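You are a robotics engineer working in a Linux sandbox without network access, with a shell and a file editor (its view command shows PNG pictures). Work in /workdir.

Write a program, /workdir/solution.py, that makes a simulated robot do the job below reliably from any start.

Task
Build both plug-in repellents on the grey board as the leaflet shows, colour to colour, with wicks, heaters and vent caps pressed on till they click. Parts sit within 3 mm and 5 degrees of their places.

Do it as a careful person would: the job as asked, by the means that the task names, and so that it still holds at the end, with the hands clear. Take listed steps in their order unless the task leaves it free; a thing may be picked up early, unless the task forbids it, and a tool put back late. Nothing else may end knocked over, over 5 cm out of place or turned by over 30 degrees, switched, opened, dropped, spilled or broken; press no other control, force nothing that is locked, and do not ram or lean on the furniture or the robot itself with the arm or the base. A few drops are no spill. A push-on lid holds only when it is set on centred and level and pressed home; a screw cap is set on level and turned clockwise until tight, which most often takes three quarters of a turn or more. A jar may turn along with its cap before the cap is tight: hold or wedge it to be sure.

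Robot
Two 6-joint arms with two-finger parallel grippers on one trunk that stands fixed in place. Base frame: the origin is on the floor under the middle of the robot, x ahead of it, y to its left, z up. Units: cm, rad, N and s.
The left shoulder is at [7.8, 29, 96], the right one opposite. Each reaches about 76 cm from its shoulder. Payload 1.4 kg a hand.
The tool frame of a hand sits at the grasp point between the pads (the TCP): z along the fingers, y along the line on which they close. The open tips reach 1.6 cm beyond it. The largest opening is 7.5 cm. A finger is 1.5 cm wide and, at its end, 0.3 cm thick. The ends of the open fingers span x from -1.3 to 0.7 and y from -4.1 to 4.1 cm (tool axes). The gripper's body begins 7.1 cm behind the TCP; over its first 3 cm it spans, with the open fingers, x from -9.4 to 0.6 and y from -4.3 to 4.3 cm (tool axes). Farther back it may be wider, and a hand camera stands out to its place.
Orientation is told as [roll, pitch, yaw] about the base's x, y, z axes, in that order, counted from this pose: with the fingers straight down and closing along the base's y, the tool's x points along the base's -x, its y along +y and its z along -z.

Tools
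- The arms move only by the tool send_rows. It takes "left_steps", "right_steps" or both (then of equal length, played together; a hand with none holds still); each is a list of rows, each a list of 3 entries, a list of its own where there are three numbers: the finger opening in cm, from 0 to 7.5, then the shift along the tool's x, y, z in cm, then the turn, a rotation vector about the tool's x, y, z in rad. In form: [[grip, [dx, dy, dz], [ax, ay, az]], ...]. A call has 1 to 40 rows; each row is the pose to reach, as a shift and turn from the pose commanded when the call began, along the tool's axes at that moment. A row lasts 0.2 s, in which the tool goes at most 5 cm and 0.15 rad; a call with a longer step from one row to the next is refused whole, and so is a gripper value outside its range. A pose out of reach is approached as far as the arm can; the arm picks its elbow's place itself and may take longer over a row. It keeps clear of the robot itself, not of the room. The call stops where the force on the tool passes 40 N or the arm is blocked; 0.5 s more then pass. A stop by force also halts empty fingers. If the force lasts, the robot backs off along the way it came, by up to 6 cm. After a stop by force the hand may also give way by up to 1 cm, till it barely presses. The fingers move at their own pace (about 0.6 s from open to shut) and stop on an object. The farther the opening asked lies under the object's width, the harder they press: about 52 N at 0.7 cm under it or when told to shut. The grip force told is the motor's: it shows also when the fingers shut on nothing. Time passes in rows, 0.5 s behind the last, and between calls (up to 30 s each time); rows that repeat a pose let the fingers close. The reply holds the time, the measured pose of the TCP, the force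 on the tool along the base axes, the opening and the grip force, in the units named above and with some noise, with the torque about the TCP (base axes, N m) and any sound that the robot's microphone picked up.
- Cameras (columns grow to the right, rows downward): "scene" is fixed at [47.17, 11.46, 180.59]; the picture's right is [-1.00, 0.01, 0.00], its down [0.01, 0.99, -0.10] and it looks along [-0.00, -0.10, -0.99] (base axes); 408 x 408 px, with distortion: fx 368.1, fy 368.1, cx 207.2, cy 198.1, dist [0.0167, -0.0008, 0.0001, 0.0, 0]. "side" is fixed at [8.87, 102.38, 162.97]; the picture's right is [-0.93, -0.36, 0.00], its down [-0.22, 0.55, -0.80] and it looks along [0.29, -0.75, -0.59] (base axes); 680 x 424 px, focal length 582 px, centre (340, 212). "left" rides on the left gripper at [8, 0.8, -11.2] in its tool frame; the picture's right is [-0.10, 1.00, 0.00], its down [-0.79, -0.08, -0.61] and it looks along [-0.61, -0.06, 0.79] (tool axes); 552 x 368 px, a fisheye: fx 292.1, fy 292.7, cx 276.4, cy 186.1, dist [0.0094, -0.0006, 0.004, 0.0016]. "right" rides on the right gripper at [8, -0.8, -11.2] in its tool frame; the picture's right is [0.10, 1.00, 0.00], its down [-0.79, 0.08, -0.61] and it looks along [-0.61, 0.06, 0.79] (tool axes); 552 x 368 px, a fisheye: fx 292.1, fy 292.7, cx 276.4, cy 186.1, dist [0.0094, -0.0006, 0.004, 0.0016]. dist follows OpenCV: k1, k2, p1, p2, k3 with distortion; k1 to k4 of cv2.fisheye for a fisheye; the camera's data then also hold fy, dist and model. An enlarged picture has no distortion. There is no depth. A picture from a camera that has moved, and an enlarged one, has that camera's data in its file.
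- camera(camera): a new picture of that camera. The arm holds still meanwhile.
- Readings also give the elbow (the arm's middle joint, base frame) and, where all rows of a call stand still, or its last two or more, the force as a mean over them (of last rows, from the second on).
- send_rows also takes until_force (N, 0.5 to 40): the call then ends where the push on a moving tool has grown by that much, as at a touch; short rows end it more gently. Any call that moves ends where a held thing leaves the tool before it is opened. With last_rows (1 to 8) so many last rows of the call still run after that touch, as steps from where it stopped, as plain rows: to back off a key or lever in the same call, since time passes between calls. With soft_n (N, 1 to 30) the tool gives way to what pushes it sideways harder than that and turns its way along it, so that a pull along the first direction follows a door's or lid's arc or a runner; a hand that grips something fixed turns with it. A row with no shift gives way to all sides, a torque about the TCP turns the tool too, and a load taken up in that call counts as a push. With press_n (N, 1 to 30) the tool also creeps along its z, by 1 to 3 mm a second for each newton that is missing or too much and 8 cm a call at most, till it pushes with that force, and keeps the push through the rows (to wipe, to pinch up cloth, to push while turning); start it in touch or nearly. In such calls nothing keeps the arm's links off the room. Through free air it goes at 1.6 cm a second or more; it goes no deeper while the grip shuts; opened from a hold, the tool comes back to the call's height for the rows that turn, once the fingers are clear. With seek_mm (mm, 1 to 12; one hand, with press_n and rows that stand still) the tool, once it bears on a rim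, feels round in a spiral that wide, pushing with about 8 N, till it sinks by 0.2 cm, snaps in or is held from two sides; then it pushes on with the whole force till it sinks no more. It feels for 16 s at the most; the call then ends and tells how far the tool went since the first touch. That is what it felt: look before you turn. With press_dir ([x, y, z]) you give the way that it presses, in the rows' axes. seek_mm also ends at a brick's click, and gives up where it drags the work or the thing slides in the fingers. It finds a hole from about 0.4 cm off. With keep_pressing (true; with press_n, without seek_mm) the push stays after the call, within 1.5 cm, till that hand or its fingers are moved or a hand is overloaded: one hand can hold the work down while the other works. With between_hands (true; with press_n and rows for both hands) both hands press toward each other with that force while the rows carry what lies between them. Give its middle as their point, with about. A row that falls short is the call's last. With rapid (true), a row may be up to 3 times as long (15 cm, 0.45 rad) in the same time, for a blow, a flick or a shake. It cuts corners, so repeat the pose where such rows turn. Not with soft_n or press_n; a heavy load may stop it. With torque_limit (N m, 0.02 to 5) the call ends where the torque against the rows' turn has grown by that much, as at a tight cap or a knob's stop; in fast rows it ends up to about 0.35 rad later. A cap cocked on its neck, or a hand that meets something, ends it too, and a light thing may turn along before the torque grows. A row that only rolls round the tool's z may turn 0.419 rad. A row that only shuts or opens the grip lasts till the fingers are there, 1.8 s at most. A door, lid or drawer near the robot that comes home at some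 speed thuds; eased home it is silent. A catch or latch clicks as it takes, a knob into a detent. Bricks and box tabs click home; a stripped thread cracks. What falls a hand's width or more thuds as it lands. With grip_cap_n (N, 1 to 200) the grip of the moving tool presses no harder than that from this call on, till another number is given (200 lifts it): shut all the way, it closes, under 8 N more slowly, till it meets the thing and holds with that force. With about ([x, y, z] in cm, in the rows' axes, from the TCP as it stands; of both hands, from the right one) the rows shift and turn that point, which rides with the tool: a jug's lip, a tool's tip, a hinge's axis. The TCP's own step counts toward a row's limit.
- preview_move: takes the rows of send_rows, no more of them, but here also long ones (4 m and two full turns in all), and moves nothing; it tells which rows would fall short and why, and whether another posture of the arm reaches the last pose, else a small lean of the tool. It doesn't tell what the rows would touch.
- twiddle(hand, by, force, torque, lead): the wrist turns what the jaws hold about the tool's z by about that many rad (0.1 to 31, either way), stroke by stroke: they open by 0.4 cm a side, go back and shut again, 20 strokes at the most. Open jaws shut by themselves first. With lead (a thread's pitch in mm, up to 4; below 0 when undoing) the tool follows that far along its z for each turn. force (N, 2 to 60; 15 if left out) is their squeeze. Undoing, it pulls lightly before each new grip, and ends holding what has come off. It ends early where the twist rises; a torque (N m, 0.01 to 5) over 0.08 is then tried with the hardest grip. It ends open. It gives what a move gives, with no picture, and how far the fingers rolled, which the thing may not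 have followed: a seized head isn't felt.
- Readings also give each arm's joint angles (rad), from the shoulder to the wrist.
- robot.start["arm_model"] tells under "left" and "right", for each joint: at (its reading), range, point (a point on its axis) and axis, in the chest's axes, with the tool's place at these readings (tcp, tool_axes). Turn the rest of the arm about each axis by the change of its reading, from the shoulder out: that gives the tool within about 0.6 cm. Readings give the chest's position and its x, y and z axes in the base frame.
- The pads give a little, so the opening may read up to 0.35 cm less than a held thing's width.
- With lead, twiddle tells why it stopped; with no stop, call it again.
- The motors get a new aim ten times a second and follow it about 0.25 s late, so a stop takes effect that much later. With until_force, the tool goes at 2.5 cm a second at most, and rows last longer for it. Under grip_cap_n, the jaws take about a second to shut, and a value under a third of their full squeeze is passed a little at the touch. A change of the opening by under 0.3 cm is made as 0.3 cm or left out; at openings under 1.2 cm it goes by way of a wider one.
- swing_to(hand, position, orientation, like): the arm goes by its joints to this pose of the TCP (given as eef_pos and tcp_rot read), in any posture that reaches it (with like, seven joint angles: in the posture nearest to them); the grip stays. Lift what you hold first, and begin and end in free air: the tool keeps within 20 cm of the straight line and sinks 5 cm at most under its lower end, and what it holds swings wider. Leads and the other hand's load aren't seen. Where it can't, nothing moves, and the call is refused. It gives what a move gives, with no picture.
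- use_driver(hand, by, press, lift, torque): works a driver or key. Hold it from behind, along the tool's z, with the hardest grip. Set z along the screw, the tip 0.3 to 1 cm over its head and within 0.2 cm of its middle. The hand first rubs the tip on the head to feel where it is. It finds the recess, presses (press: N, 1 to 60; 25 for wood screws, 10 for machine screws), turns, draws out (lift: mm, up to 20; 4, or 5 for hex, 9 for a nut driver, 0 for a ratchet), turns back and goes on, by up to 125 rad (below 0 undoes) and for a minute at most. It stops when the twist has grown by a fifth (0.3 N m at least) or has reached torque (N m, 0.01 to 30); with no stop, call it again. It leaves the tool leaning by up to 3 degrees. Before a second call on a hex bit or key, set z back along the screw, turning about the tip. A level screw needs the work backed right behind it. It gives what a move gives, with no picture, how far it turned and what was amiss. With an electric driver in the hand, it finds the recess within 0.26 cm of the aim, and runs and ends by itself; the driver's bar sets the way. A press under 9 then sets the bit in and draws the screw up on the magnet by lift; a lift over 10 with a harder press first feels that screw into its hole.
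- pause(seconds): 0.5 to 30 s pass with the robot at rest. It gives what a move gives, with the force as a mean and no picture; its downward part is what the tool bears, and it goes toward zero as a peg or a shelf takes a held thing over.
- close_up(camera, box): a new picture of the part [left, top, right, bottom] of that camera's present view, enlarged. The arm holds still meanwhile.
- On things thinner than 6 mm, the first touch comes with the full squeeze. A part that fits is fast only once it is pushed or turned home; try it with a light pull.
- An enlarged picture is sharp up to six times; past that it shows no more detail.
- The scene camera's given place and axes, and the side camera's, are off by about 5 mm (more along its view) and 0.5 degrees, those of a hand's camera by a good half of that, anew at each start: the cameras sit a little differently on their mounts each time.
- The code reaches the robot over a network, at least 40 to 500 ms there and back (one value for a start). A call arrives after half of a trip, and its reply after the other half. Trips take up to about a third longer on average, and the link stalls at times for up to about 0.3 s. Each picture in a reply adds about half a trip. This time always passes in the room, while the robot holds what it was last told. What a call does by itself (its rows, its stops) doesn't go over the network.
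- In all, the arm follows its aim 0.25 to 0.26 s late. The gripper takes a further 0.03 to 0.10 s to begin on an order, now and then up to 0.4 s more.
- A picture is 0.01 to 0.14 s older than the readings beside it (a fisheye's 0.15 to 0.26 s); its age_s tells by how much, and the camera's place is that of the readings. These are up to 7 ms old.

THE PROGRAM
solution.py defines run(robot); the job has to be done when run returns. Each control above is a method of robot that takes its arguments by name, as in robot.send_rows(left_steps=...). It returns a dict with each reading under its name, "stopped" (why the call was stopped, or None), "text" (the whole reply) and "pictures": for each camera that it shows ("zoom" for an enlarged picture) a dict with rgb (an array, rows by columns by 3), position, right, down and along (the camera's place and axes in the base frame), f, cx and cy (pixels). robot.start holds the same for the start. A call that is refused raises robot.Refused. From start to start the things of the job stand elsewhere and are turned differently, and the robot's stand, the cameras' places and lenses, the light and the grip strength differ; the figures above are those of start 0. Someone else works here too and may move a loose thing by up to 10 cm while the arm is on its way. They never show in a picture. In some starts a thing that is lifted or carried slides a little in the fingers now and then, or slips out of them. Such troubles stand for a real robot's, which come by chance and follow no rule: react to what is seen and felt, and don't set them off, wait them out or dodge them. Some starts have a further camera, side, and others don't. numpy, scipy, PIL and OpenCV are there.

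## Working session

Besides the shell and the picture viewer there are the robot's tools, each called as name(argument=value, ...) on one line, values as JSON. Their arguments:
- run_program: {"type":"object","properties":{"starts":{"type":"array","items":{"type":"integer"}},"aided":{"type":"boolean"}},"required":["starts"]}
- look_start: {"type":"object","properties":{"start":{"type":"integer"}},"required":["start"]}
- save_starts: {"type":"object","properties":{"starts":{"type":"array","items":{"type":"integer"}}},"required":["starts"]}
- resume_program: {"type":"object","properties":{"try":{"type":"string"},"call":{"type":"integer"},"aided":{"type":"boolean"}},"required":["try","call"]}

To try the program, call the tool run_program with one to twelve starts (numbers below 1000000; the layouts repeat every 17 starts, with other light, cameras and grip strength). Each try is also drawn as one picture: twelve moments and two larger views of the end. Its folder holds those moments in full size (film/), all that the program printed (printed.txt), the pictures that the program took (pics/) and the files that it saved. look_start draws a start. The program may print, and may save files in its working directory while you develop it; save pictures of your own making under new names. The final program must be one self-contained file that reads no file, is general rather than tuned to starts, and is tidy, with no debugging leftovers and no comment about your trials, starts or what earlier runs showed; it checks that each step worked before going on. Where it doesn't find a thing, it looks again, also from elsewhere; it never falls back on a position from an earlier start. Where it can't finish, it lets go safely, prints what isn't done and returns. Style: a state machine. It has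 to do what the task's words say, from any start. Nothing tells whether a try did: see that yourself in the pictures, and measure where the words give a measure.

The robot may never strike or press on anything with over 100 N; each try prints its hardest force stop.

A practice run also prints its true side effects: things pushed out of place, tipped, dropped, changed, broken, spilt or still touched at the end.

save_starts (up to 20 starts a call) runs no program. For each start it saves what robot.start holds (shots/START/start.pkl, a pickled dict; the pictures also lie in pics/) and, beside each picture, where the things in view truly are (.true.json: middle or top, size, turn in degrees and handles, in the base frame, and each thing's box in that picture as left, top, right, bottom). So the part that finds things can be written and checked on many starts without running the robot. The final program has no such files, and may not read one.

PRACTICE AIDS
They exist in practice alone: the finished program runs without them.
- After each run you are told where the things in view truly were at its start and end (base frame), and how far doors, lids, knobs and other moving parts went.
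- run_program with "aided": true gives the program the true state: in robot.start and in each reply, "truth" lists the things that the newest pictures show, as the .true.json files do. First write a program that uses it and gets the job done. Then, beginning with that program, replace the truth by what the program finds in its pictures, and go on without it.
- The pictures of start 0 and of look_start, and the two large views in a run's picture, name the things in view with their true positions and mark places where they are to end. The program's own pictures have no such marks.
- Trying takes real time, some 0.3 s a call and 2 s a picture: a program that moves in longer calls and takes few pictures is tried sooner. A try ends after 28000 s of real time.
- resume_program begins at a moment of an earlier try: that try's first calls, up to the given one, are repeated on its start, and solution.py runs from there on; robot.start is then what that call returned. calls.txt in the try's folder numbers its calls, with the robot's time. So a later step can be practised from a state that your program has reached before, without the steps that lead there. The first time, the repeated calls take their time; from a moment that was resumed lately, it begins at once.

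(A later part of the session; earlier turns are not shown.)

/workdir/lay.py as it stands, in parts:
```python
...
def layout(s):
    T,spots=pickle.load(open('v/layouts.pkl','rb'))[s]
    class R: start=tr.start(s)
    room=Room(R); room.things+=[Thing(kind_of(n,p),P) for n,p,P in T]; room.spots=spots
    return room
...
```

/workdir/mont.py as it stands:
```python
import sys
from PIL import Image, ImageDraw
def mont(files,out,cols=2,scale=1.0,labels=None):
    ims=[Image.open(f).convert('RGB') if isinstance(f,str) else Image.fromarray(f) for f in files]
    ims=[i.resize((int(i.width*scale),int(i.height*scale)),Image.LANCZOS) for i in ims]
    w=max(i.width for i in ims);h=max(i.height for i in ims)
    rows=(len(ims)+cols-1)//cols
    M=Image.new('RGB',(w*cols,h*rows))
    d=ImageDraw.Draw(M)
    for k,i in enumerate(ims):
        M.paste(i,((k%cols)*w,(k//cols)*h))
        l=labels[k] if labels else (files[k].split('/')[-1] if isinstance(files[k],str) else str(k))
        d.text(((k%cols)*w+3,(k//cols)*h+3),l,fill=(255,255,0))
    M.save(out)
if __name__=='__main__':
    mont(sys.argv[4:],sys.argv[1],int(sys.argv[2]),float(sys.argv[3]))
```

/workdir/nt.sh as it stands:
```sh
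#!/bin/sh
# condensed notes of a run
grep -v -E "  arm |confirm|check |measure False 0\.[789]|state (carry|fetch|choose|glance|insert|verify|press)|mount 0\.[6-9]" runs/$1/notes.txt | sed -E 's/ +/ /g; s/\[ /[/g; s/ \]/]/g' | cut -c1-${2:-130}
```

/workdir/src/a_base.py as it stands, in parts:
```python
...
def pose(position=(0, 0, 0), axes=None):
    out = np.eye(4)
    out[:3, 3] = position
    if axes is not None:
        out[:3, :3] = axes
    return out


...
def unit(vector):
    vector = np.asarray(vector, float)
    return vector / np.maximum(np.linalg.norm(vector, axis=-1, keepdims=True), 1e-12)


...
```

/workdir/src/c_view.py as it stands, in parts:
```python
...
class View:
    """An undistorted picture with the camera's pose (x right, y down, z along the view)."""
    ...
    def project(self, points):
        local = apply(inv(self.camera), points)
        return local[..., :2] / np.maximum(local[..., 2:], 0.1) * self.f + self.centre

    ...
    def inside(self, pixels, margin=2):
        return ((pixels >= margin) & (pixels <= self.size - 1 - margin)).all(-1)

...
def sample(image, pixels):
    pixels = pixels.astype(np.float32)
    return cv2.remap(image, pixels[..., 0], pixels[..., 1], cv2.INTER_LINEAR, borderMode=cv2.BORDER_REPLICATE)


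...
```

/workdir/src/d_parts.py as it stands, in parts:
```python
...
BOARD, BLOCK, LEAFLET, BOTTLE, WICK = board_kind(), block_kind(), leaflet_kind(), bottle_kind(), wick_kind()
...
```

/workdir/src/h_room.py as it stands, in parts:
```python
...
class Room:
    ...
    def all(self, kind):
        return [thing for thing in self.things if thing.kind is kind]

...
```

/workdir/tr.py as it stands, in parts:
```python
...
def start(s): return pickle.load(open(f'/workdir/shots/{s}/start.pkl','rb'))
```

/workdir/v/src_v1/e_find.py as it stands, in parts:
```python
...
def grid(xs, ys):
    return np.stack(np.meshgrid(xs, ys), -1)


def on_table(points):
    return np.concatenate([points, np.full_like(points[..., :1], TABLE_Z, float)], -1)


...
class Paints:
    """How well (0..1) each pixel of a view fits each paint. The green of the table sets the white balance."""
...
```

```bash
cd /workdir && ls runs/021_start30/pics | head -50; ls shots; sed -n 1,30p runs/021_start30/log.txt | cut -c1-260
```

```text
000_left.json
000_left.png
000_right.json
000_right.png
000_scene.json
000_scene.png
000_side.json
000_side.png
004_scene.json
004_scene.png
005_zoom.json
005_zoom.png
007_zoom.json
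007_zoom.png
008_zoom.json
008_zoom.png
009_zoom.json
009_zoom.png
010_zoom.json
010_zoom.png
011_zoom.json
011_zoom.png
012_zoom.json
012_zoom.png
013_zoom.json
013_zoom.png
014_zoom.json
014_zoom.png
015_zoom.json
015_zoom.png
017_zoom.json
017_zoom.png
020_zoom.json
020_zoom.png
021_zoom.json
021_zoom.png
023_zoom.json
023_zoom.png
024_zoom.json
024_zoom.png
031_zoom.json
031_zoom.png
034_zoom.json
034_zoom.png
038_zoom.json
038_zoom.png
039_zoom.json
039_zoom.png
041_scene.json
041_scene.png
0
1
10
1000
1001
1002
1003
11
12
13
14
15
16
17
18
19
2
20
25
27
28
3
30
34
35
36
37
4
42
44
45
47
5
6
7
8
9
[1 3.8] l n16 g7.5 [ 21.01   7.04 -12.53] [-0.39 -0.4  -1.53] {} -> [  6.1   51.81 110.14] q[-1.56 -0.39  0.    1.67  1.35  1.57  0.  ] F[ 0.3 -1.  -0.2] gap 7.49 0.2 {}
[2 9.1] r n23 g7.5 [ 24.48 -37.75  -8.76] [ 0.41 -0.4   1.54] {} -> [  6.12 -51.84 110.1 ] q[-1.56 -0.38  0.    1.66  1.35  1.58  0.01] F[-0.3  0.1 -0.3] gap 7.49 0.0 {}
[15 30.0] l n24 g5.3 [ 40.27 -41.32   8.6 ] [0.81 0.04 1.54] {} -> [47.24 20.96 83.06] q[0.22 0.47 0.   1.89 0.33 1.58 0.04] F[-0.8 -0.9  0.2] gap 5.28 0.1 {}
[18 31.4] l n1 g5.3 [ 1.07 -0.84  0.5 ] [ 0.02 -0.03 -0.01] {} -> [46.32 20.36 81.95] q[0.23 0.45 0.   1.98 0.22 1.58 0.06] F[ 1.6 -0.9 -0.5] gap 5.28 0.0 {}
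[21 33.5] l n3 g5.3 [ 1.24 -0.12  3.05] [ 0.01 -0.01 -0.  ] {} -> [46.71 20.04 78.92] q[0.24 0.53 0.   2.01 0.09 1.58 0.07] F[-0.2  0.   0.9] gap 5.28 0.1 {}
[22 34.7] l n3 g5.3 [0.76 0.1  1.08] [0.   0.   0.01] {'until_force': 15} -> [46.72 20.2  77.55] q[0.23 0.56 0.   2.02 0.05 1.58 0.07] F[ 0.5 -0.5  1. ] gap 5.28 0.0 {}
[23 36.4] l n1 g0.0 [0. 0. 0.] [0. 0. 0.] {'grip_cap_n': 30} -> [46.75 20.17 77.51] q[0.23 0.56 0.   2.02 0.05 1.58 0.07] F[-0.19  0.05  0.8 ] gap 3.43 26.2 {}
[24 38.6] l n5 g0.0 [-2.65 -0.13 -4.82] [-0.  0. -0.] {} -> [46.64 20.25 82.77] q[0.23 0.43 0.   1.97 0.24 1.58 0.07] F[-0.1 -0.7 -1.8] gap 3.39 27.5 {}
[25 40.6] l n7 g0.0 [-10.84  -8.18   3.3 ] [0.28 0.   0.57] {} -> [56.26 10.39 85.64] q[ 0.34  0.85  0.    1.14  0.68  1.35 -0.41] F[-2.5  1.  -0.3] gap 3.39 27.5 {}
[27 43.5] l n8 g0.0 [ 2.29 -0.21  4.35] [ 0.02  0.01 -0.01] {} -> [56.07 10.15 80.75] q[ 0.34  0.93  0.    1.19  0.58  1.34 -0.41] F[ 0.2  0.3 -0.4] gap 3.39 26.9 {}
[29 45.9] l n6 g0.0 [0.91 0.12 1.91] [ 0.   -0.02 -0.  ] {'until_force': 8} -> [56.23 10.12 78.82] q[ 0.34  0.95  0.    1.23  0.5   1.33 -0.41] F[-1.3  0.9  4.5] gap 3.39 27.4 {}
[30 46.9] l n1 g5.3 [0. 0. 0.] [-0. -0. -0.] {} -> [56.25 10.11 78.66] q[ 0.34  0.96  0.    1.23  0.5   1.33 -0.41] F[-1.76  0.86  0.99] gap 5.32 0.1 {}
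[31 48.2] l n3 g5.3 [-1.95 -0.09 -3.49] [-0. -0. -0.] {} -> [56.35 10.06 82.33] q[ 0.34  0.91  0.    1.16  0.62  1.33 -0.41] F[ 0.5  0.2 -0.8] gap 5.32 0.0 {}
[35 56.1] l n27 g5.3 [ 43.43  -8.15 -55.76] [-1.17 -0.02 -2.08] {} -> [  6.02  52.1  109.81] q[-1.57 -0.37  0.    1.67  1.34  1.57 -0.01] F[-0.4  0.   0.9] gap 5.32 0.0 {}
[36 61.0] r n23 g5.3 [36.01 39.07 10.97] [-0.05  0.82 -0.53] {} -> [ 42.97 -27.48  91.92] q[-0.09  0.54  0.    1.41  1.22  1.38  0.7 ] F[ 1.  -0.4 -0.3] gap 5.28 0.0 {'stopped': 'stopped in row 22 (right hand): the force on the tool passed its limit at 40 N (t
[37 62.3] r n3 g5.3 [ 0.5   0.   -3.46] [0. 0. 0.] {} -> [ 42.76 -27.78  95.3 ] q[-0.1   0.52  0.    1.31  1.34  1.38  0.69] F[-0.6  0.6 -0.5] gap 5.28 0.1 {'stops so far': '1, the hardest at 40 N'}
[38 66.9] r n20 g5.3 [ 10.88 -40.93 -19.  ] [ 0.27 -0.67  0.74] {} -> [  5.95 -51.9  110.26] q[-1.58 -0.38  0.    1.65  1.36  1.57 -0.01] F[ 0.1  0.5 -0.8] gap 5.28 0.1 {'stops so far': '1, the hardest at 40 N'}
[40 73.1] r n23 g5.3 [36.14 39.2  11.24] [-0.05  0.82 -0.53] {} -> [ 42.87 -27.6   92.01] q[-0.1   0.54  0.    1.41  1.22  1.38  0.69] F[ 0.1  0.6 -0.1] gap 5.28 0.0 {'stopped': 'stopped in row 22 (right hand): the arm was blocked; the commanded pose is now th
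[41 74.4] r n3 g5.3 [ 0.52  0.   -3.46] [0. 0. 0.] {} -> [ 42.55 -27.94  95.54] q[-0.11  0.52  0.    1.31  1.35  1.38  0.68] F[0.7 0.7 0.2] gap 5.28 0.1 {'the right forearm leant on something, up to 6 N': '', 'stops so far': '2, the hardest at 40 N'}
[42 79.1] r n20 g5.3 [ 11.03 -40.68 -18.64] [ 0.26 -0.68  0.75] {} -> [  6.02 -51.81 109.77] q[-1.58 -0.39  0.    1.68  1.34  1.56  0.  ] F[-0.3 -0.4 -0.5] gap 5.28 0.0 {'stops so far': '2, the hardest at 40 N'}
[44 85.3] r n23 g5.3 [36.11 38.79 11.11] [-0.04  0.82 -0.54] {} -> [ 42.94 -27.15  91.09] q[-0.09  0.57  0.    1.4   1.22  1.37  0.73] F[ 0.5  0.4 -0.3] gap 5.28 0.1 {'stopped': 'stopped in row 22 (right hand): the arm was blocked; the commanded pose is now th
[45 86.6] r n3 g5.3 [ 0.62  0.   -3.45] [0. 0. 0.] {} -> [ 42.15 -27.48  94.39] q[-0.1   0.55  0.    1.31  1.37  1.38  0.72] F[-0.8  0.4 -1.3] gap 5.28 0.1 {'the right forearm leant on something, up to 13 N': '', 'stops so far': '3, the hardest at 40 N'}
[46 91.5] r n21 g5.3 [  9.94 -41.62 -17.92] [ 0.2  -0.71  0.73] {} -> [  6.19 -51.87 109.05] q[-1.59 -0.4   0.    1.72  1.31  1.52 -0.01] F[-1.   0.2 -0.3] gap 5.28 0.0 {'the right forearm leant on something, up to 5 N': '', 'stops so far': '3, the hardest at 
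[48 97.6] r n23 g5.3 [36.15 38.09 11.23] [-0.01  0.83 -0.53] {} -> [ 42.98 -27.73  92.48] q[-0.1   0.53  0.    1.4   1.23  1.38  0.68] F[0.7 0.9 0.3] gap 5.28 0.0 {'stopped': 'stopped in row 21 (right hand): the force on the tool passed its limit at 40 N (the 
[49 98.8] r n3 g5.3 [ 0.47  0.   -3.47] [0. 0. 0.] {} -> [ 42.58 -28.03  95.92] q[-0.1   0.51  0.    1.3   1.35  1.38  0.68] F[-0.6  0.   0.9] gap 5.28 0.0 {'stops so far': '4, the hardest at 40 N'}
[50 103.5] r n20 g5.3 [ 11.33 -40.49 -18.54] [ 0.28 -0.66  0.76] {} -> [  6.06 -52.03 110.17] q[-1.57 -0.37  0.    1.66  1.35  1.57 -0.  ] F[-0.1  0.9 -0.5] gap 5.28 0.0 {'stops so far': '4, the hardest at 40 N'}
[52 109.8] r n23 g5.3 [36.16 39.14 11.07] [-0.05  0.82 -0.53] {} -> [ 42.95 -27.16  91.69] q[-0.09  0.57  0.    1.39  1.24  1.37  0.72] F[-1.3  0.9  0.1] gap 5.28 0.1 {'stopped': 'stopped in row 22 (right hand): the arm was blocked; the commanded pose is now t
[53 111.0] r n3 g5.3 [ 0.61  0.   -3.45] [0. 0. 0.] {} -> [ 42.39 -27.43  95.19] q[-0.1   0.55  0.    1.28  1.38  1.37  0.72] F[ 0.4 -0.2 -0.6] gap 5.28 0.0 {'the right forearm leant on something, up to 15 N': '', 'stops so far': '5, the hardest at 40 N'}
[54 115.9] r n21 g5.3 [  9.98 -41.65 -17.7 ] [ 0.22 -0.7   0.73] {} -> [  6.09 -52.18 109.03] q[-1.59 -0.39  0.    1.71  1.31  1.54 -0.01] F[-0.7  0.3 -1.5] gap 5.28 0.0 {'the right forearm leant on something, up to 5 N': '', 'stops so far': '5, the hardest at
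[56 122.1] r n23 g5.3 [36.16 38.45 11.03] [-0.02  0.82 -0.53] {} -> [ 43.03 -26.78  91.29] q[-0.09  0.59  0.    1.38  1.25  1.36  0.74] F[-0.7  1.6 -0.6] gap 5.28 0.1 {'stopped': 'stopped in row 22 (right hand): the arm was blocked; the commanded pose is now t
```

look_start(start=30)

```text
clock: 0.0
left_eef_pos: [26.94, 45.01, 97.46]
left_tcp_rot: [0.007, 0.007, 0.003]
left_wrist_force: [1.4, 0.4, -0.1]
left_wrist_torque: [0.04, -0.01, 0.01]
left_finger_gap: 7.49
left_grip_force: 0.0
left_joint angles: [-0.531, 0.089, 0.0, 1.754, 1.3, 1.58, -0.525]
left_elbow: [9.68, 32.19, 122.29]
right_eef_pos: [30.33, -14.0, 101.62]
right_tcp_rot: [0.005, 0.0, 0.004]
right_wrist_force: [0.2, -0.6, 0.6]
right_wrist_torque: [-0.01, 0.0, -0.02]
right_finger_gap: 7.49
right_grip_force: 0.2
right_joint angles: [0.506, 0.225, 0.0, 1.431, 1.484, 1.567, 0.503]
right_elbow: [12.9, -26.2, 121.7]
chest position: [-0.02, 0.01, 96.0]
chest axes: [[1.0, 0.0, 0.0], [0.0, 1.0, 0.0], [0.0, 0.0, 1.0]]
pictures: runs/022_start30/pics/000_scene.png, runs/022_start30/pics/000_right.png, runs/022_start30/pics/000_left.png, runs/022_start30/pics/000_side.png
```

```bash
cd /workdir && python3 mont.py v/m.png 2 1.3 runs/022_start30/pics/000_side.png runs/021_start30/pics/004_scene.png runs/022_start30/pics/000_right.png runs/021_start30/film/04_62s.png; cat runs/021_start30/pics/004_scene.json; cat runs/021_start30/pics/000_side.json
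```

```text
{"position": [28.44, 31.71, 182.67], "right": [-0.7333, -0.6799, 0.0], "down": [-0.6349, 0.6848, -0.3576], "along": [0.2432, -0.2623, -0.9339], "f": 437.9, "cx": 207.2, "cy": 198.1, "fy": 438.0, "dist": [0.0167, -0.0008, 0.0001, 0.0, 0], "model": "radial", "age_s": 0.063}{"position": [70.1, 85.58, 152.18], "right": [-0.9666, 0.2563, 0.0], "down": [0.1677, 0.6324, -0.7563], "along": [-0.1939, -0.731, -0.6542], "f": 515.9, "cx": 340.0, "cy": 212.0, "age_s": 0.111}
```

View /workdir/v/m.png

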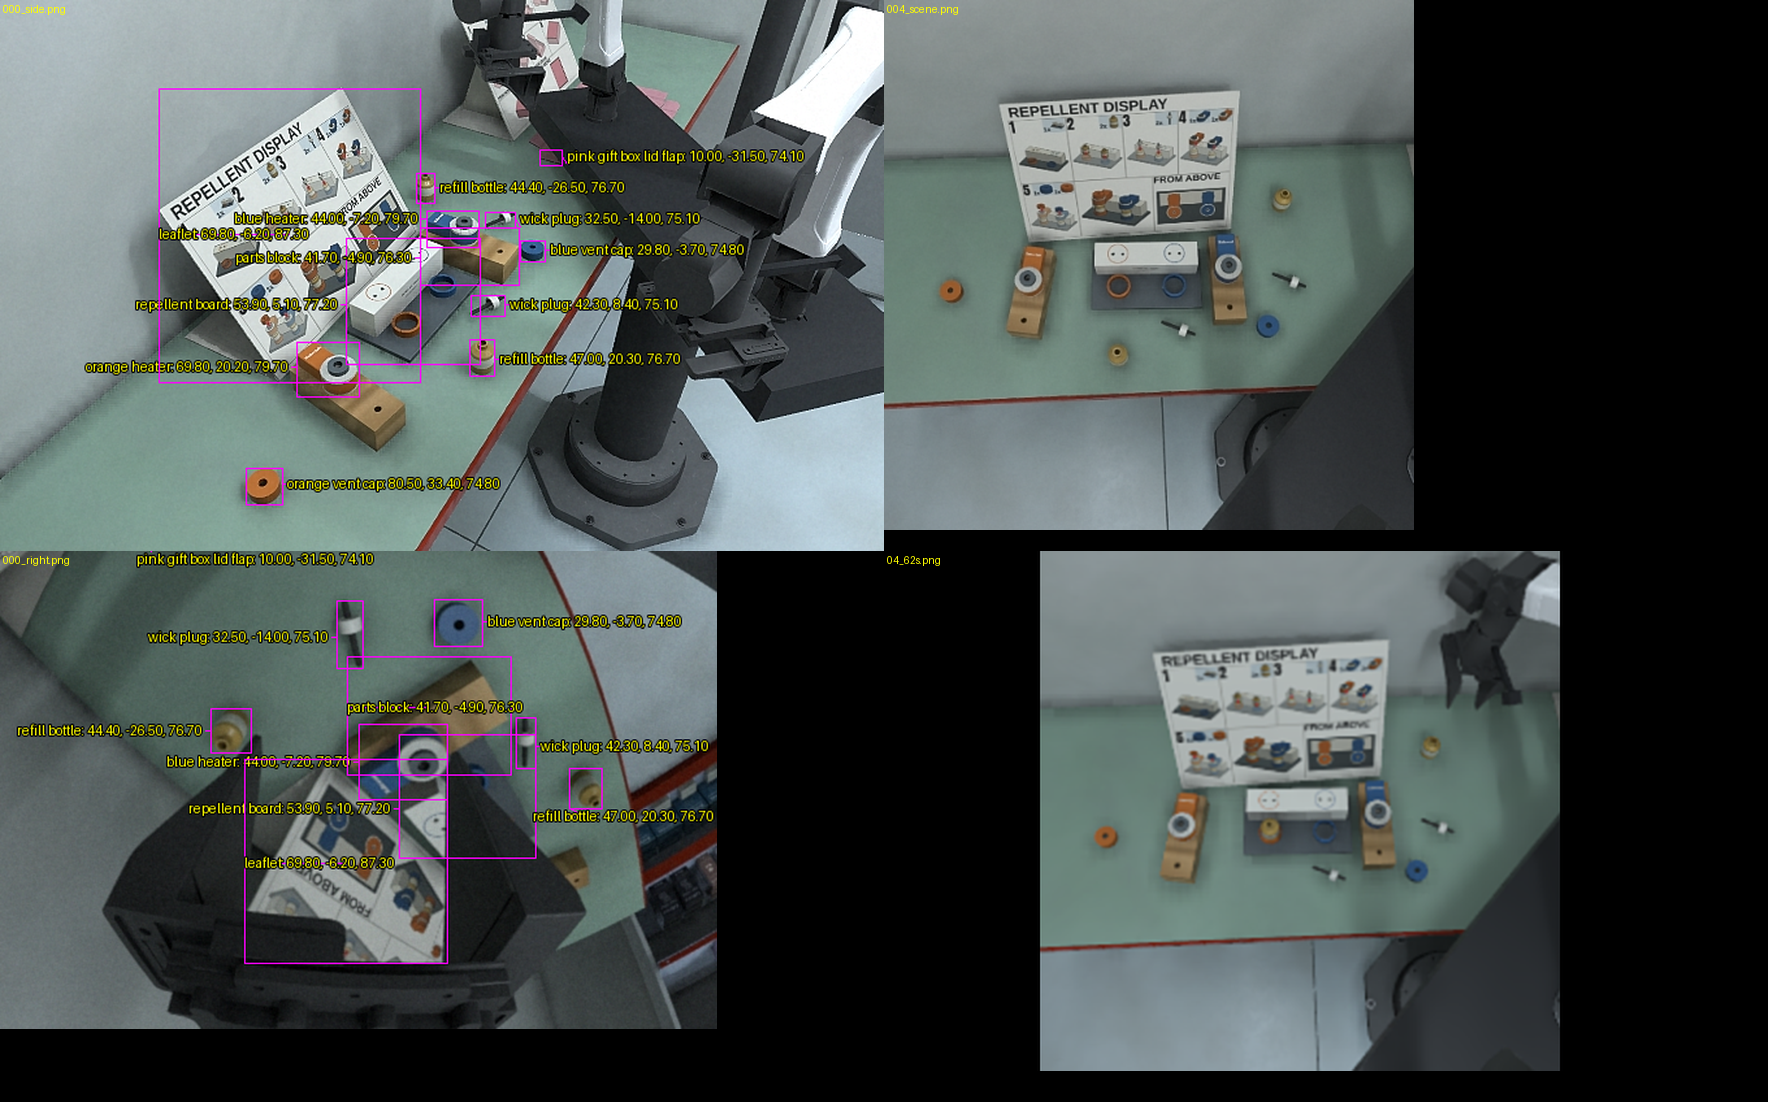

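```bash
cd /workdir && cat src/e_find.py; cat lay.py; cat p1.py; ls shots/0 shots/0/pics
```

```text
# ---------------------------------------------------------------- finding things by their colours

# Per paint, against the table's colour: log red/green, log blue/green, their spread, and the range of log brightness.
HUES = {"table": (0.0, 0.0, 0.045, -0.9, 0.5), "white": (0.15, 0.055, 0.055, -0.3, 1.0),
        "plate": (0.08, 0.12, 0.045, -1.3, -0.15), "grey": (0.08, 0.12, 0.06, -1.5, -0.05),
        "black": (0.05, 0.03, 0.15, -4.0, -0.75), "orange": (0.62, -0.47, 0.075, -1.8, 0.3),
        "blue": (-0.27, 0.41, 0.08, -1.8, 0.1), "amber": (0.3, -0.4, 0.06, -1.2, 0.3),
        "wood": (0.33, -0.25, 0.05, -1.1, 0.3), "ink": (0.15, 0.05, 0.4, -4.0, -0.45)}
WORK_AREA = np.array([[17.0, -48.0], [88.0, 64.0]])


def grid(xs, ys):
    return np.stack(np.meshgrid(xs, ys), -1)


def on_table(points):
    return np.concatenate([points, np.full_like(points[..., :1], TABLE_Z, float)], -1)


def is_spinless(kind, frame):
    return kind.turned and abs(frame[2, 2]) > 0.9


def turned_about(frame, point, angle):
    """The pose turned about the vertical through a point of its own."""
    return nudged(frame, np.r_[0, 0, 0, 0, 0, angle], apply(frame, point))


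class Paints:
    """How well (0..1) each pixel of a view fits each paint. The green of the table sets the white balance."""

    def __init__(self, view, table=None):
        self.view, self.maps = view, {}
        logs = np.log(view.smooth(0.5) + 8.0)
        tone = np.stack([logs[..., 0] - logs[..., 1], logs[..., 2] - logs[..., 1], logs.mean(-1)], -1)
        if table is None:
            some = tone[::3, ::3].reshape(-1, 3)
            some, table = some[(some[:, 2] > 3.9) & (some[:, 0] < -0.11)], np.array([-0.21, -0.07, 4.7])
            for width in (0.09, 0.06, 0.04, 0.04):
                near = np.linalg.norm((some - table)[:, :2], axis=1) < width
                table = np.median(some[near], axis=0) if near.sum() > 50 else table
        self.table = table
        tone, neutral = np.float32(tone - table), np.float32(HUES["white"][:2])
        for name, (red, blue, spread, dark, light) in HUES.items():
            wanted, hue = np.float32([red, blue]) - neutral, tone[..., :2] - neutral
            if np.linalg.norm(wanted) > 0.25:
                wanted = np.clip(hue @ wanted / (wanted @ wanted), 0.75, 1.6)[..., None] * wanted
            beyond = np.maximum(np.maximum(dark - tone[..., 2], tone[..., 2] - light), 0)
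            misfit = ((hue - wanted) ** 2).sum(-1) / (1.5 * spread) ** 2 + (beyond / 0.2) ** 2
            self.maps[name] = 1 / (1 + misfit ** 2)

    def bare(self, spots, radius):
        """Whether the table shows, and nothing else, within radius of each spot."""
        offsets = grid(*[np.linspace(-radius, radius, 9)] * 2).reshape(-1, 2)
        pixels = self.view.project(on_table(spots[:, None] + offsets[np.linalg.norm(offsets, axis=1) <= radius]))
        return ((sample(self.maps["table"], pixels) > 0.3) & self.view.inside(pixels)).mean(1) > 0.96

    def patch(self, kind, frame, reach, known):
        """The paints on a grid of pixels about a pose. Known things count as table, and hide what they stand over."""
        view, middle = self.view, apply(frame, kind.middle)
        scale = view.f / max(apply(inv(view.camera), middle)[2], 5.0)
        cell = max(kind.radius / 16, 1 / scale)
        edge = int(reach / cell) + 1
        count = int(kind.radius / cell) + 4 + edge
        pixels = view.project(middle) + cell * scale * grid(*[np.arange(-count, count + 1)] * 2)
        near = [thing.body for thing in known if np.linalg.norm(view.project(thing.middle) - pixels[count, count])
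                < 1.5 * scale * (count * cell + thing.kind.radius)]
        depth = view.cast(near, pixels.reshape(-1, 2))[0].reshape(pixels.shape[:2])
        floor = max(min(frame[2, 3], middle[2] - 1.2), TABLE_Z)
        hidden = (view.camera[2, 3] + depth * view.rays(pixels)[..., 2] > floor + 0.4) | ~view.inside(pixels, 0)
        spread = cell * scale / 4 * np.array([[1, 1], [1, -1], [-1, 1], [-1, -1]])
        maps = {PAINT[name]: np.float32(np.where(hidden, 0.1, sum(sample(image, pixels + d) for d in spread) / 4))
                for name, image in self.maps.items()}
        maps[PAINT["table"]][np.isfinite(depth)] = 0.8
        return pixels, maps, edge

    def match(self, kind, frames, reach, known=()):
        """The best score (0..1) and pose for a thing within reach (cm) of any of these poses, which share a place."""
        view, best, kernel = self.view, (0.0, frames[0]), np.ones((3, 3), np.uint8)
        pixels, maps, edge = self.patch(kind, frames[0], reach, known)
        inner = pixels[edge:-edge, edge:-edge]
        for frame in frames:
            depth, paint, _ = view.cast([(kind.shape, frame)], inner.reshape(-1, 2))
            paint, body = paint.reshape(inner.shape[:2]), np.uint8(np.isfinite(depth)).reshape(inner.shape[:2])
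            ring = cv2.dilate(body, kernel, iterations=3) - cv2.dilate(body, kernel)
            masks = {index: np.float32(ring if index == PAINT["table"] else paint == index)
                     for index in set(paint.ravel()) & set(maps)}
            weights = {index: mask.sum() ** 0.5 for index, mask in masks.items() if mask.any()}
            if len(weights) < 2:
                continue
            logs = sum(weight * np.log(0.03 + cv2.matchTemplate(maps[index], masks[index], cv2.TM_CCORR) / weight ** 2)
                       for index, weight in weights.items())
            row, column = np.unravel_index(logs.argmax(), logs.shape)
            score = math.exp(logs[row, column] / sum(weights.values()))
            if score > best[0]:
                middle = apply(frame, kind.middle)
                moved = view.project(middle) + pixels[row, column] - pixels[edge, edge]
                best = score, shifted(frame, view.on_level(moved, middle[2]) - middle)
            if best[0] < 0.12:
                break
        return best

    def polish(self, kind, frame, reach, known=()):
        """The best match near a pose, which may also turn about the vertical."""
        for step in (0.1, 0.1, 0.035):
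            turns = [0] if is_spinless(kind, frame) else [0, -step, step]
            score, frame = self.match(kind, [turned_about(frame, kind.middle, a) for a in turns], reach, known)
        return score, frame

    def search(self, kind, rests, known):
        """Likely poses for a thing of this kind anywhere on the table, as (score, pose), the best first."""
        view, cell, found, picked = self.view, max(5.0, 0.6 * kind.radius), [], []
        span = 2 * int(kind.radius * view.f / (view.camera[2, 3] - TABLE_Z) / 1.5) + 1
        seeds = np.ones(view.size[::-1], bool)
        for name in ("table", *kind.paints):
            seeds &= cv2.dilate(cv2.blur(self.maps[name], (2, 2)), np.ones((span, span), np.uint8)) > 0.55
        pixels = np.argwhere(seeds & (self.maps[kind.paints[0]] > 0.6))[:, ::-1].astype(float)
        pixels = pixels[::len(pixels) // 6000 + 1]
        pixels = pixels[~np.isfinite(view.cast([thing.body for thing in known], pixels)[0])]
        spots = view.on_level(pixels, TABLE_Z + apply(rests[0], kind.middle)[2])[:, :2]
        spots = spots[((spots > WORK_AREA[0]) & (spots < WORK_AREA[1])).all(1)]
        for spot in cell * np.unique(np.round(spots / cell), axis=0):
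            for rest in rests:
                base = shifted(rest, [*(spot - apply(rest, kind.middle)[:2]), TABLE_Z])
                angles = [0] if is_spinless(kind, rest) else range(-165, -14, 15) if kind is LEAFLET else range(0, 360, 15)
                frames = [turned_about(base, kind.middle, math.radians(angle)) for angle in angles]
                found.append(self.match(kind, frames, 0.75 * cell, known))
        for score, frame in sorted(found, key=lambda row: -row[0])[:10]:
            if all(np.linalg.norm(apply(frame, kind.middle) - apply(other, kind.middle)) > 0.6 * kind.radius
                   for _, other in picked):
                picked.append(self.polish(kind, frame, 0.15 * kind.radius + 0.5, known))
        return [(score, frame) for score, frame in sorted(picked, key=lambda row: -row[0])
                if all(thing.distance(apply(frame, kind.cloud)).min() > -1.2 for thing in known)]
from dv import *
def make():
    out={}
    for s in range(17):
        k=[0,1,36,3,4,5,6,7,8,9,10,45,12,13,14,15,16][s]
        T=from_truth(tr.truth(k)); T=[t for t in T if t.kind is not BLOCK]
        T+=[Thing(BLOCK,t.pose@inv(HEATER_ON_BLOCK)) for t in T if t.kind.name=='heater']
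        if not any(t.kind is LEAFLET for t in T):
            P=Paints(View(tr.start(k)['pictures']['scene'])); T.append(Thing(LEAFLET,P.search(LEAFLET,LEAFLET.rests,[t for t in T if t.kind is BOARD])[0][1]))
        for t in T:
            if t.kind is WICK:
                sc=np.zeros(4)
                for j in range(s,1100,17):
                    if os.path.exists(f'shots/{j}'):
                        for c in ('scene','side'):
                            if c in tr.start(j)['pictures']:
                                P=Paints(View(tr.start(j)['pictures'][c])); sc+=[max(P.match(WICK,[turned_about(t.pose,WICK.middle,a*np.pi/2)],2.0,[o for o in T if o is not t])[0]-0.4,0) for a in range(4)]
                print('   wick',t.middle,sc)
                if sc.argmax()%2 and sc.max()>0.2: t.pose=turned_about(t.pose,WICK.middle,sc.argmax()*np.pi/2); print('   TURNED')
        spots=grid(*[np.arange(low, high, 2.5) for low, high in WORK_AREA.T]).reshape(-1,2); ok=np.zeros(len(spots),bool)
        for j in range(s,1100,17):
            if os.path.exists(f'shots/{j}'):
                for c in ('scene','side'):
                    if c in tr.start(j)['pictures']: ok|=Paints(View(tr.start(j)['pictures'][c])).bare(spots,5.5)
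        out[s]=([(t.kind.name,t.kind.paints,t.pose) for t in T],spots[ok]); print(s,len(T),ok.sum())
    pickle.dump(out,open('v/layouts.pkl','wb'))
def kind_of(n,p): return dict(board=BOARD,block=BLOCK,leaflet=LEAFLET,bottle=BOTTLE,wick=WICK).get(n) or (HEATER if n=='heater' else CAP)[p[0]]
def layout(s):
    T,spots=pickle.load(open('v/layouts.pkl','rb'))[s]
    class R: start=tr.start(s)
    room=Room(R); room.things+=[Thing(kind_of(n,p),P) for n,p,P in T]; room.spots=spots
    return room
if __name__=='__main__': make()
from lay import *
ARMS=[Limb(h) for h in HANDS]
def polar(hand, tool):
    x, y, _ = tool[:3, 3] - BASE[hand]
    bank, pitch, heading = Rotation.from_matrix(tool[:3, :3] @ np.diag([-1.0, 1.0, -1.0])).as_euler("xyz")
    bearing = math.atan2(y, x)
    return np.array([bearing, math.hypot(x, y), tool[2, 3], math.remainder(heading - bearing, 2 * np.pi), -pitch, bank])
def desc(arm,T):
    p=polar(arm.hand,T); q,m=arm.joints(T); return f"r{p[1]:.0f} h{np.degrees(p[3]):.0f} t{np.degrees(p[4]):.0f} b{np.degrees(p[5]):.0f} m{m:.2f}"
if __name__=='__main__':
  only=os.environ.get('ONLY')
  for s in [int(a) for a in sys.argv[1:]]:
    room=layout(s); board=room.all(BOARD)[0]; print('layout',s)
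    for name,kinds in STEPS.items():
        done=[]
        for n in range(2):
            seats={c:board.pose@pose((SIDES[c],RING_Y,SEATS[name].height)) for c in SIDES if c not in done}
            opts=[(plan_move(room.things,ARMS,p,seats[c],room.rests(p)),p,c) for c in seats for p in room.all(kinds[c]) if p not in done]
            opts=[(m.cost if m else 1e3,m,p,c) for m,p,c in opts]
            _,m,part,colour=min(opts,key=lambda o:1.01*o[0]+min([k for k,_,p,c in opts if p is not o[2] and c!=o[3]],default=0))
            done+=[part,colour]; seat=seats[colour]
            line=f'  {name} {colour[0]}:'; cost=m.cost if m else 99
            for k in range(4):
                t0=time.time(); m=plan_move(room.things,ARMS,part,seat,room.rests(part))
                if m is None:
                    line+=f' NONE r{min(np.linalg.norm((part.middle-b)[:2]) for b in BASE.values()):.0f}'; cost=99
                    d=plan_drag(room.things,ARMS,part,room.is_on_table)
                    if d is None: break
                    line+=f' drag c{d.cost:.1f} {desc(d.arm,d.tool)} q{d.arm.joints(d.tool)[0].round(2)} {d.shift.round(1)} {time.time()-t0:.0f}s'; part.pose=shifted(part.pose,d.shift); continue
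                a,b=m.start@m.grip.tool,m.goal@m.grip.tool
                w=plan_way([t for t in room.things if t is not part],m.arm,m.arm.joints(shifted(a,Z*HOVER))[0],m.arm.joints(shifted(b,Z*(SEATS[name].clear if m.seated else HOVER)))[0],m.grip.width,apply(inv(m.grip.tool),part.kind.cloud))
                line+=f' [{m.arm.hand[0]} c{m.cost:.1f} w{m.grip.width} {desc(m.arm,a)} > {desc(m.arm,b)} way {"NONE" if w is None else len(way_through(m.arm.hand,w))}]'
                if w is None: cost=99
                part.pose=m.goal
                if m.seated: break
            part.pose=seat
            if name!='bottle':
                h,T=plan_press(room.things,ARMS,part,m and m.arm); line+=' press '+(f'{h.hand[0]} {desc(h,T)}' if h else 'NONE')
                if not h: cost=99
            if not only or cost>float(only): print(line,flush=True)
shots/0:
pics
start.pkl

shots/0/pics:
000_left.json
000_left.png
000_left.true.json
000_right.json
000_right.png
000_right.true.json
000_scene.json
000_scene.png
000_scene.true.json
000_side.json
000_side.png
000_side.true.json
```

```bash
cd /workdir && python3 mont.py v/m.png 6 0.7 $(for i in $(seq 0 16); do ls shots/$i/pics/*scene.png | head -1; done)
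```

```text
(no output)
```

View /workdir/v/m.png

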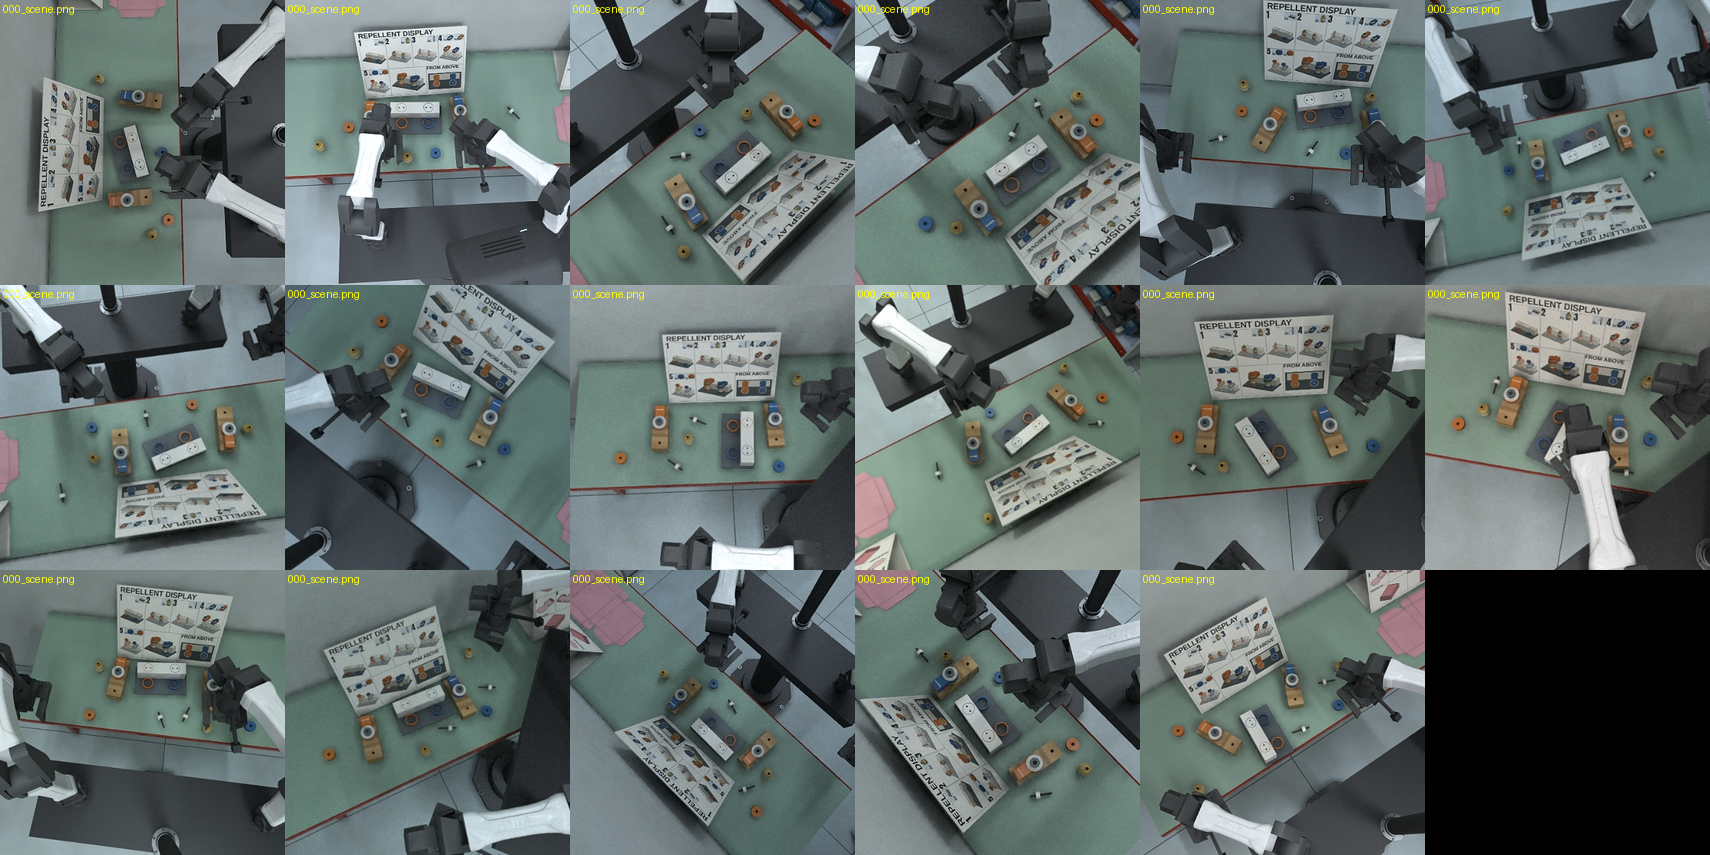

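```bash
cd /workdir && cat > w1.py <<'E'
from lay import *
for s in range(17):
    room=layout(s); L=room.all(LEAFLET)[0]; back=unit(L.pose[:3,1]*[1,1,0]); foot=L.pose[:3,3]
    out=[]
    for j in range(s,60,17):
        if not os.path.exists(f'shots/{j}'): continue
        P=Paints(View(tr.start(j)['pictures']['scene']))
        g=grid(np.arange(-10,110,0.5),np.arange(-70,80,0.5)); px=P.view.project(on_table(g))
        m=np.uint8((sample(P.maps['table'],px)>0.5)&P.view.inside(px)); m=cv2.morphologyEx(m,cv2.MORPH_OPEN,np.ones((9,9),np.uint8))
        n,lab,st,_=cv2.connectedComponentsWithStats(m); keep=np.isin(lab,[i for i in range(1,n) if st[i,4]>400])
        pts=g[keep]; a0=math.atan2(back[1],back[0]); best=[]
        for a in a0+np.radians(np.arange(-8,8.1,0.5)):
            d=pts@[math.cos(a),math.sin(a)]; best.append(((d>d.max()-2).sum(),a,d.max()))
        n,a,d=max(best); out.append(f'{j}: n{n} a{np.degrees(a):.1f} d{d:.1f} behind {d-foot[:2]@[math.cos(a),math.sin(a)]:.1f}')
    print(s,f'leaflet a{np.degrees(math.atan2(back[1],back[0])):.1f} foot {foot[:2].round(1)}',out)
E
python3 w1.py
```

```text
0 leaflet a5.7 foot [63.2  2.9] ['0: n459 a-0.3 d85.3 behind 22.1', '17: n150 a4.2 d81.9 behind 18.7', '34: n233 a0.7 d84.7 behind 21.5']
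1 leaflet a0.0 foot [64.3 16.5] ['1: n557 a-0.5 d82.8 behind 18.7', '18: n563 a0.0 d84.0 behind 19.7', '35: n110 a2.5 d84.2 behind 19.2']
2 leaflet a1.0 foot [54.   2.1] ['2: n101 a2.0 d68.3 behind 14.3', '19: n127 a7.0 d72.4 behind 18.6', '36: n344 a0.5 d74.7 behind 20.8']
3 leaflet a2.0 foot [63.6  9.1] ['3: n82 a8.0 d74.6 behind 10.3', '20: n285 a0.5 d83.5 behind 19.7', '37: n549 a0.0 d83.5 behind 19.9']
4 leaflet a3.7 foot [64.8  5.1] ['4: n395 a0.2 d84.4 behind 19.6']
5 leaflet a3.7 foot [64.6 -2.7] ['5: n457 a0.7 d85.2 behind 20.6']
6 leaflet a-2.0 foot [64.7 15.8] ['6: n295 a-0.0 d84.5 behind 19.8']
7 leaflet a-2.0 foot [68.6 -0.4] ['7: n144 a4.0 d87.2 behind 18.9']
8 leaflet a-47.0 foot [65.5 -1. ] ['8: n311 a-45.5 d66.5 behind 19.9', '25: n222 a-44.5 d65.1 behind 17.7', '42: n213 a-44.5 d64.8 behind 17.4']
9 leaflet a-2.0 foot [59.4 -1.8] ['9: n254 a0.5 d79.3 behind 20.0']
10 leaflet a-46.0 foot [61.5 -1.8] ['10: n152 a-44.5 d65.1 behind 20.0', '27: n112 a-45.0 d66.1 behind 21.4', '44: n278 a-45.0 d64.7 behind 20.0']
11 leaflet a-45.0 foot [63.1  0.6] ['11: n195 a-45.0 d64.3 behind 20.2', '28: n296 a-44.0 d65.9 behind 21.0', '45: n177 a-44.5 d64.4 behind 19.9']
12 leaflet a2.0 foot [64.5  6.5] ['12: n475 a0.0 d84.0 behind 19.5']
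13 leaflet a-43.0 foot [62.7  0.4] ['13: n197 a-44.5 d63.0 behind 18.5', '30: n188 a-45.0 d64.3 behind 20.3', '47: n182 a-45.5 d64.3 behind 20.6']
14 leaflet a3.7 foot [64.4  6. ] ['14: n341 a0.2 d84.7 behind 20.3']
15 leaflet a0.0 foot [54.2  5. ] ['15: n121 a-1.0 d73.6 behind 19.4']
16 leaflet a2.0 foot [70.6 14.2] ['16: n377 a0.0 d89.5 behind 18.9']
```

```bash
cd /workdir && ./nt.sh 021_start42 170 | sed -n 1,140p
```

```text
[0 0s 0] state survey
[14 9s 127] choose ('bottle', 'blue') [47.89 -25.96 76.7] [2.9, 2.3, 1.0, 0.8] ('right', 3.5, True)
[16 30s 165] mount 0.22 [0. 0. 0.]
[17 30s 170] sight bottle [0.08] [0.94 -0.31 1.19] [-0. 0.34 -0.02]
[17 30s 170] TROUBLE the bottle is not where it was
[17 30s 170] state recover
[18 33s 181] state survey
[21 38s 214] choose ('bottle', 'blue') [41.24 -31.92 76.7] [2.3, 3.0, 0.8, 1.0] ('right', 3.5, True)
[23 46s 248] mount 0.48 [-0.16 0.17 0.06]
[24 46s 252] sight bottle [0.8] [-1.06 -1.2 0.23] [1.08 -2.04 -0.06]
[26 48s 261] mount 0.55 [-0.16 0.18 0.07]
[27 48s 265] sight bottle [0.72] [0.05 -0.06 -0.] [0.11 -0.22 -0.01]
[30 52s 282] down None [0. 0.04 -0.] [1.5 -0.6 -0.5]
[31 54s 293] gripped 3.39 26.0 [-0.01 0.07 -0.02]
[34 60s 346] sight board [0.89] [0.24 1. 0.04] [0.77 2.17 -0.32]
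[34 60s 346] held [-0.11 -0. 0.27] [0.22 0.76 -0.35]
[34 60s 346] align [-0.8 0.75 6.61] 1.1
[36 62s 373] sight board [0.75] [-0.15 0.21 0.03] [0.2 0.01 0.22]
[36 62s 373] held [-0.05 0.01 0.05] [-0.01 -0.25 -0.]
[36 62s 373] align [-0.33 -0.1 1.95] 0.35
[38 65s 396] sight board [0.75] [0.04 0.01 -0.02] [0.08 0.06 0.02]
[38 65s 396] held [-0.01 0. 0.01] [-0.04 -0.13 0.06]
[38 65s 396] align [0.04 -0.13 1.75] 0.14
[39 68s 418] lowered False [0.01 -0.03 -0.1] [-0.6 -0.9 1.]
[43 70s 442] sight board [0.82] [0.15 -0.11 0.1] [-0.22 -0.16 -0.17]
[43 70s 442] seated [0.09 -0.03 -0.02] [-0.04 -0.77 -0.] 0.11
[44 70s 448] choose ('bottle', 'orange') [62.21 21.51 76.7] [2.3] ('left', 3.5, True)
[47 85s 520] mount 0.22 [0. 0. 0.]
[48 85s 523] sight bottle [0.89] [-1.72 -0.69 0.39] [-0.75 1.01 -0.06]
[50 87s 533] mount 0.23 [0. 0. 0.]
[51 87s 537] sight bottle [0.85] [0.06 -0.1 0.05] [-0.13 -0.06 -0.]
[53 90s 552] down None [-0.04 -0.05 -0.02] [-0.1 -1.2 -0.2]
[54 92s 563] gripped 3.39 26.7 [0.1 -0.11 0.16]
[57 96s 600] sight board [0.91] [0.19 0.04 0.18] [1.13 1.54 -0.96]
[57 96s 600] held [-0.3 -0.21 0.26] [0.12 0.63 0.43]
[57 96s 600] align [-0.05 -0.29 7.01] 0.35
[59 99s 624] sight board [0.9] [-0.08 -0.2 0.02] [-0.17 -0.14 -0.34]
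[59 99s 624] held [0.01 -0.01 0.01] [-0.01 0.46 0.04]
[59 99s 624] align [0.18 0.01 1.93] 0.18
[60 102s 645] lowered True [0.17 0.24 0.8] [-1.2 1.3 0.6]
[61 116s 781] sought [0.26 -0.01 0.06] [-3.44 -0.01 7.76] stopped in row 4 (left hand): it sank and bears again, or is held from two sides; the commanded pose is now the 
[64 118s 803] mount 0.39 [-0.06 0.13 0.05]
[65 118s 807] sight board [0.93] [0.05 0.22 0.08] [-0.04 0.2 0.34]
[65 118s 807] seated [-0.11 0. 0.05] [0.09 -1.01 0.] 0.14
[66 118s 815] choose ('wick', 'orange') [59.16 31.78 75.15] [1.6, 11.3, 1.4, 10.0] ('left', 2.3, True)
[68 126s 848] mount 0.35 [-0.06 0.13 0.05]
[69 126s 852] sight wick [0.93, 0.51] [0.15 0.19 -0.75] [0.02 -0.11 -0.57]
[71 130s 870] down None [-0.01 -0.02 -0.08] [-1.2 -0.4 -0.5]
[72 132s 881] gripped 2.19 26.4 [0.05 -0.04 0.1]
[75 138s 938] sight board [0.89] [0.81 -0.04 1.13] [-0.94 -0.54 0.63]
[76 138s 946] held [-0.12 -0.13 0.24] [0.43 4.08 0.87]
[76 138s 946] support 0.14 [0.07 -0.04 0.]
[76 138s 946] align [0.28 0.6 5.] 0.67
[78 141s 974] sight board [0.92] [0.07 0.04 -0.] [-0.01 -0.13 0.03]
[79 141s 980] held [-0. 0. -0.01] [-0.01 -0.09 -0.01]
[79 141s 981] support 0.32 [0.07 -0.03 0.]
[79 141s 981] align [-0.1 0.24 5.35] 0.26
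[81 144s 998] sight board [0.92] [-0.04 0.07 -0.01] [-0.01 0.02 0.08]
[82 144s 1004] held [-0. -0. 0.01] [0.01 0.01 0.02]
[82 144s 1004] support 0.35 [0.06 0.07 -0.]
[82 144s 1004] align [-0.03 0.06 5.36] 0.07
[83 148s 1028] lowered False [0.02 -0.12 0.92] [0.9 -0.4 -0.3]
[86 150s 1042] mount 0.29 [-0.06 0.13 0.05]
[87 150s 1045] sight board [0.92] [0.02 -0.02 0.08] [0.01 -0.11 0.]
[87 150s 1045] seated [0.38 -0.15 0.66] [3.11 -5.74 -0.] 0.41
[89 155s 1066] mount 0.35 [-0.06 0.13 0.05]
[90 155s 1069] sight board [0.88] [-1.13 0.04 -0.63] [0.67 1.14 -0.83]
[90 155s 1070] seated [0.36 -0.13 0.69] [2.97 -5.52 -0.] 0.4
[92 157s 1081] mount 0.33 [-0.06 0.13 0.05]
[93 157s 1084] sight board [0.91] [0.01 -0.13 0.16] [0.27 -0.27 -0.16]
[93 157s 1084] seated [0.36 -0.12 0.69] [2.78 -5.21 -0.] 0.38
[97 166s 1122] touch [-0.03 0.18 -0.56] [0.63 -0.26 0.42]
[98 168s 1139] push 19 [-1.15 -0.15 20.44] [53.2 5.89 81.79] False
[99 170s 1154] HEARD snap
[99 170s 1154] push 29 [-0.98 0.75 26.07] [52.77 6. 81.32] True
[100 171s 1165] eased [0.03 0.18 -0.59] [0.4 0.2 0.8]
[102 173s 1176] mount 0.34 [-0.06 0.13 0.05]
[103 173s 1180] sight board [0.92] [0.05 0.14 -0.02] [-0.06 0.01 0.25]
[103 173s 1180] seated [0.14 -0.04 0.02] [-0.01 0.01 -0.] 0.14
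[104 173s 1187] choose ('wick', 'blue') [65.18 13.35 75.15] [10.0] ('left', 0.7, False)
[106 178s 1206] sight wick [0.83, 0.62] [0.14 -0.22 -0.06] [0.08 -0.25 -0.36]
[108 182s 1221] down None [0.03 0.06 0.16] [0.7 -1.2 0.]
[109 184s 1228] gripped 0.03 0.0 [0.16 0.17 0.19]
[110 185s 1234] TROUBLE the fingers missed the wick
[110 185s 1234] state recover
[111 186s 1240] state survey
[114 192s 1273] choose ('wick', 'blue') [65.23 13.07 75.15] [9.9] ('left', 0.7, False)
[116 202s 1313] sight wick [0.83, 0.61] [0.11 0.22 -0.07] [0.75 -2.09 1.01]
[118 206s 1331] down None [-0.01 0.01 -0.09] [-2.6 1.1 -0.9]
[119 207s 1338] gripped 0.0 0.0 [-0.05 0.02 0.17]
[120 208s 1343] TROUBLE the fingers missed the wick
[120 208s 1343] state recover
[121 210s 1348] state survey
[124 216s 1382] choose ('wick', 'blue') [65.2 13.04 75.15] [9.6] ('left', 0.7, False)
[126 226s 1420] sight wick [0.83, 0.6] [0.03 -0.04 -0.08] [-0.01 0.02 0.91]
[128 230s 1434] down None [0.09 -0.06 0.15] [-0.3 0.6 1.]
[129 231s 1439] gripped 0.03 0.1 [-0.03 -0.04 0.14]
[130 232s 1443] TROUBLE the fingers missed the wick
[130 232s 1443] state recover
[131 233s 1448] state survey
[134 240s 1478] choose ('wick', 'blue') [65.71 6.1 75.15] [None] None
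[134 240s 1478] state drag
[134 240s 1478] TROUBLE the wick is out of reach
[134 240s 1478] state recover
[134 240s 1478] state survey
[135 240s 1482] choose ('wick', 'blue') [65.71 6.1 75.15] [None] None
[135 240s 1482] state drag
[135 240s 1482] TROUBLE the wick is out of reach
[135 240s 1482] state recover
[135 240s 1482] state survey
[136 240s 1486] choose ('wick', 'blue') [65.71 6.1 75.15] [None] None
[136 240s 1486] state drag
[136 240s 1487] TROUBLE the wick is out of reach
[136 240s 1487] state recover
[136 240s 1487] state survey
[137 240s 1491] choose ('wick', 'blue') [65.71 6.1 75.15] [None] None
[137 240s 1491] state drag
[137 240s 1491] TROUBLE the wick is out of reach
[137 240s 1491] state recover
[137 240s 1491] state survey
[138 240s 1495] choose ('wick', 'blue') [65.71 6.1 75.15] [None] None
[138 240s 1495] state drag
[138 240s 1495] TROUBLE the wick is out of reach
[138 240s 1495] state recover
[138 240s 1495] state survey
[139 240s 1499] state finish
```

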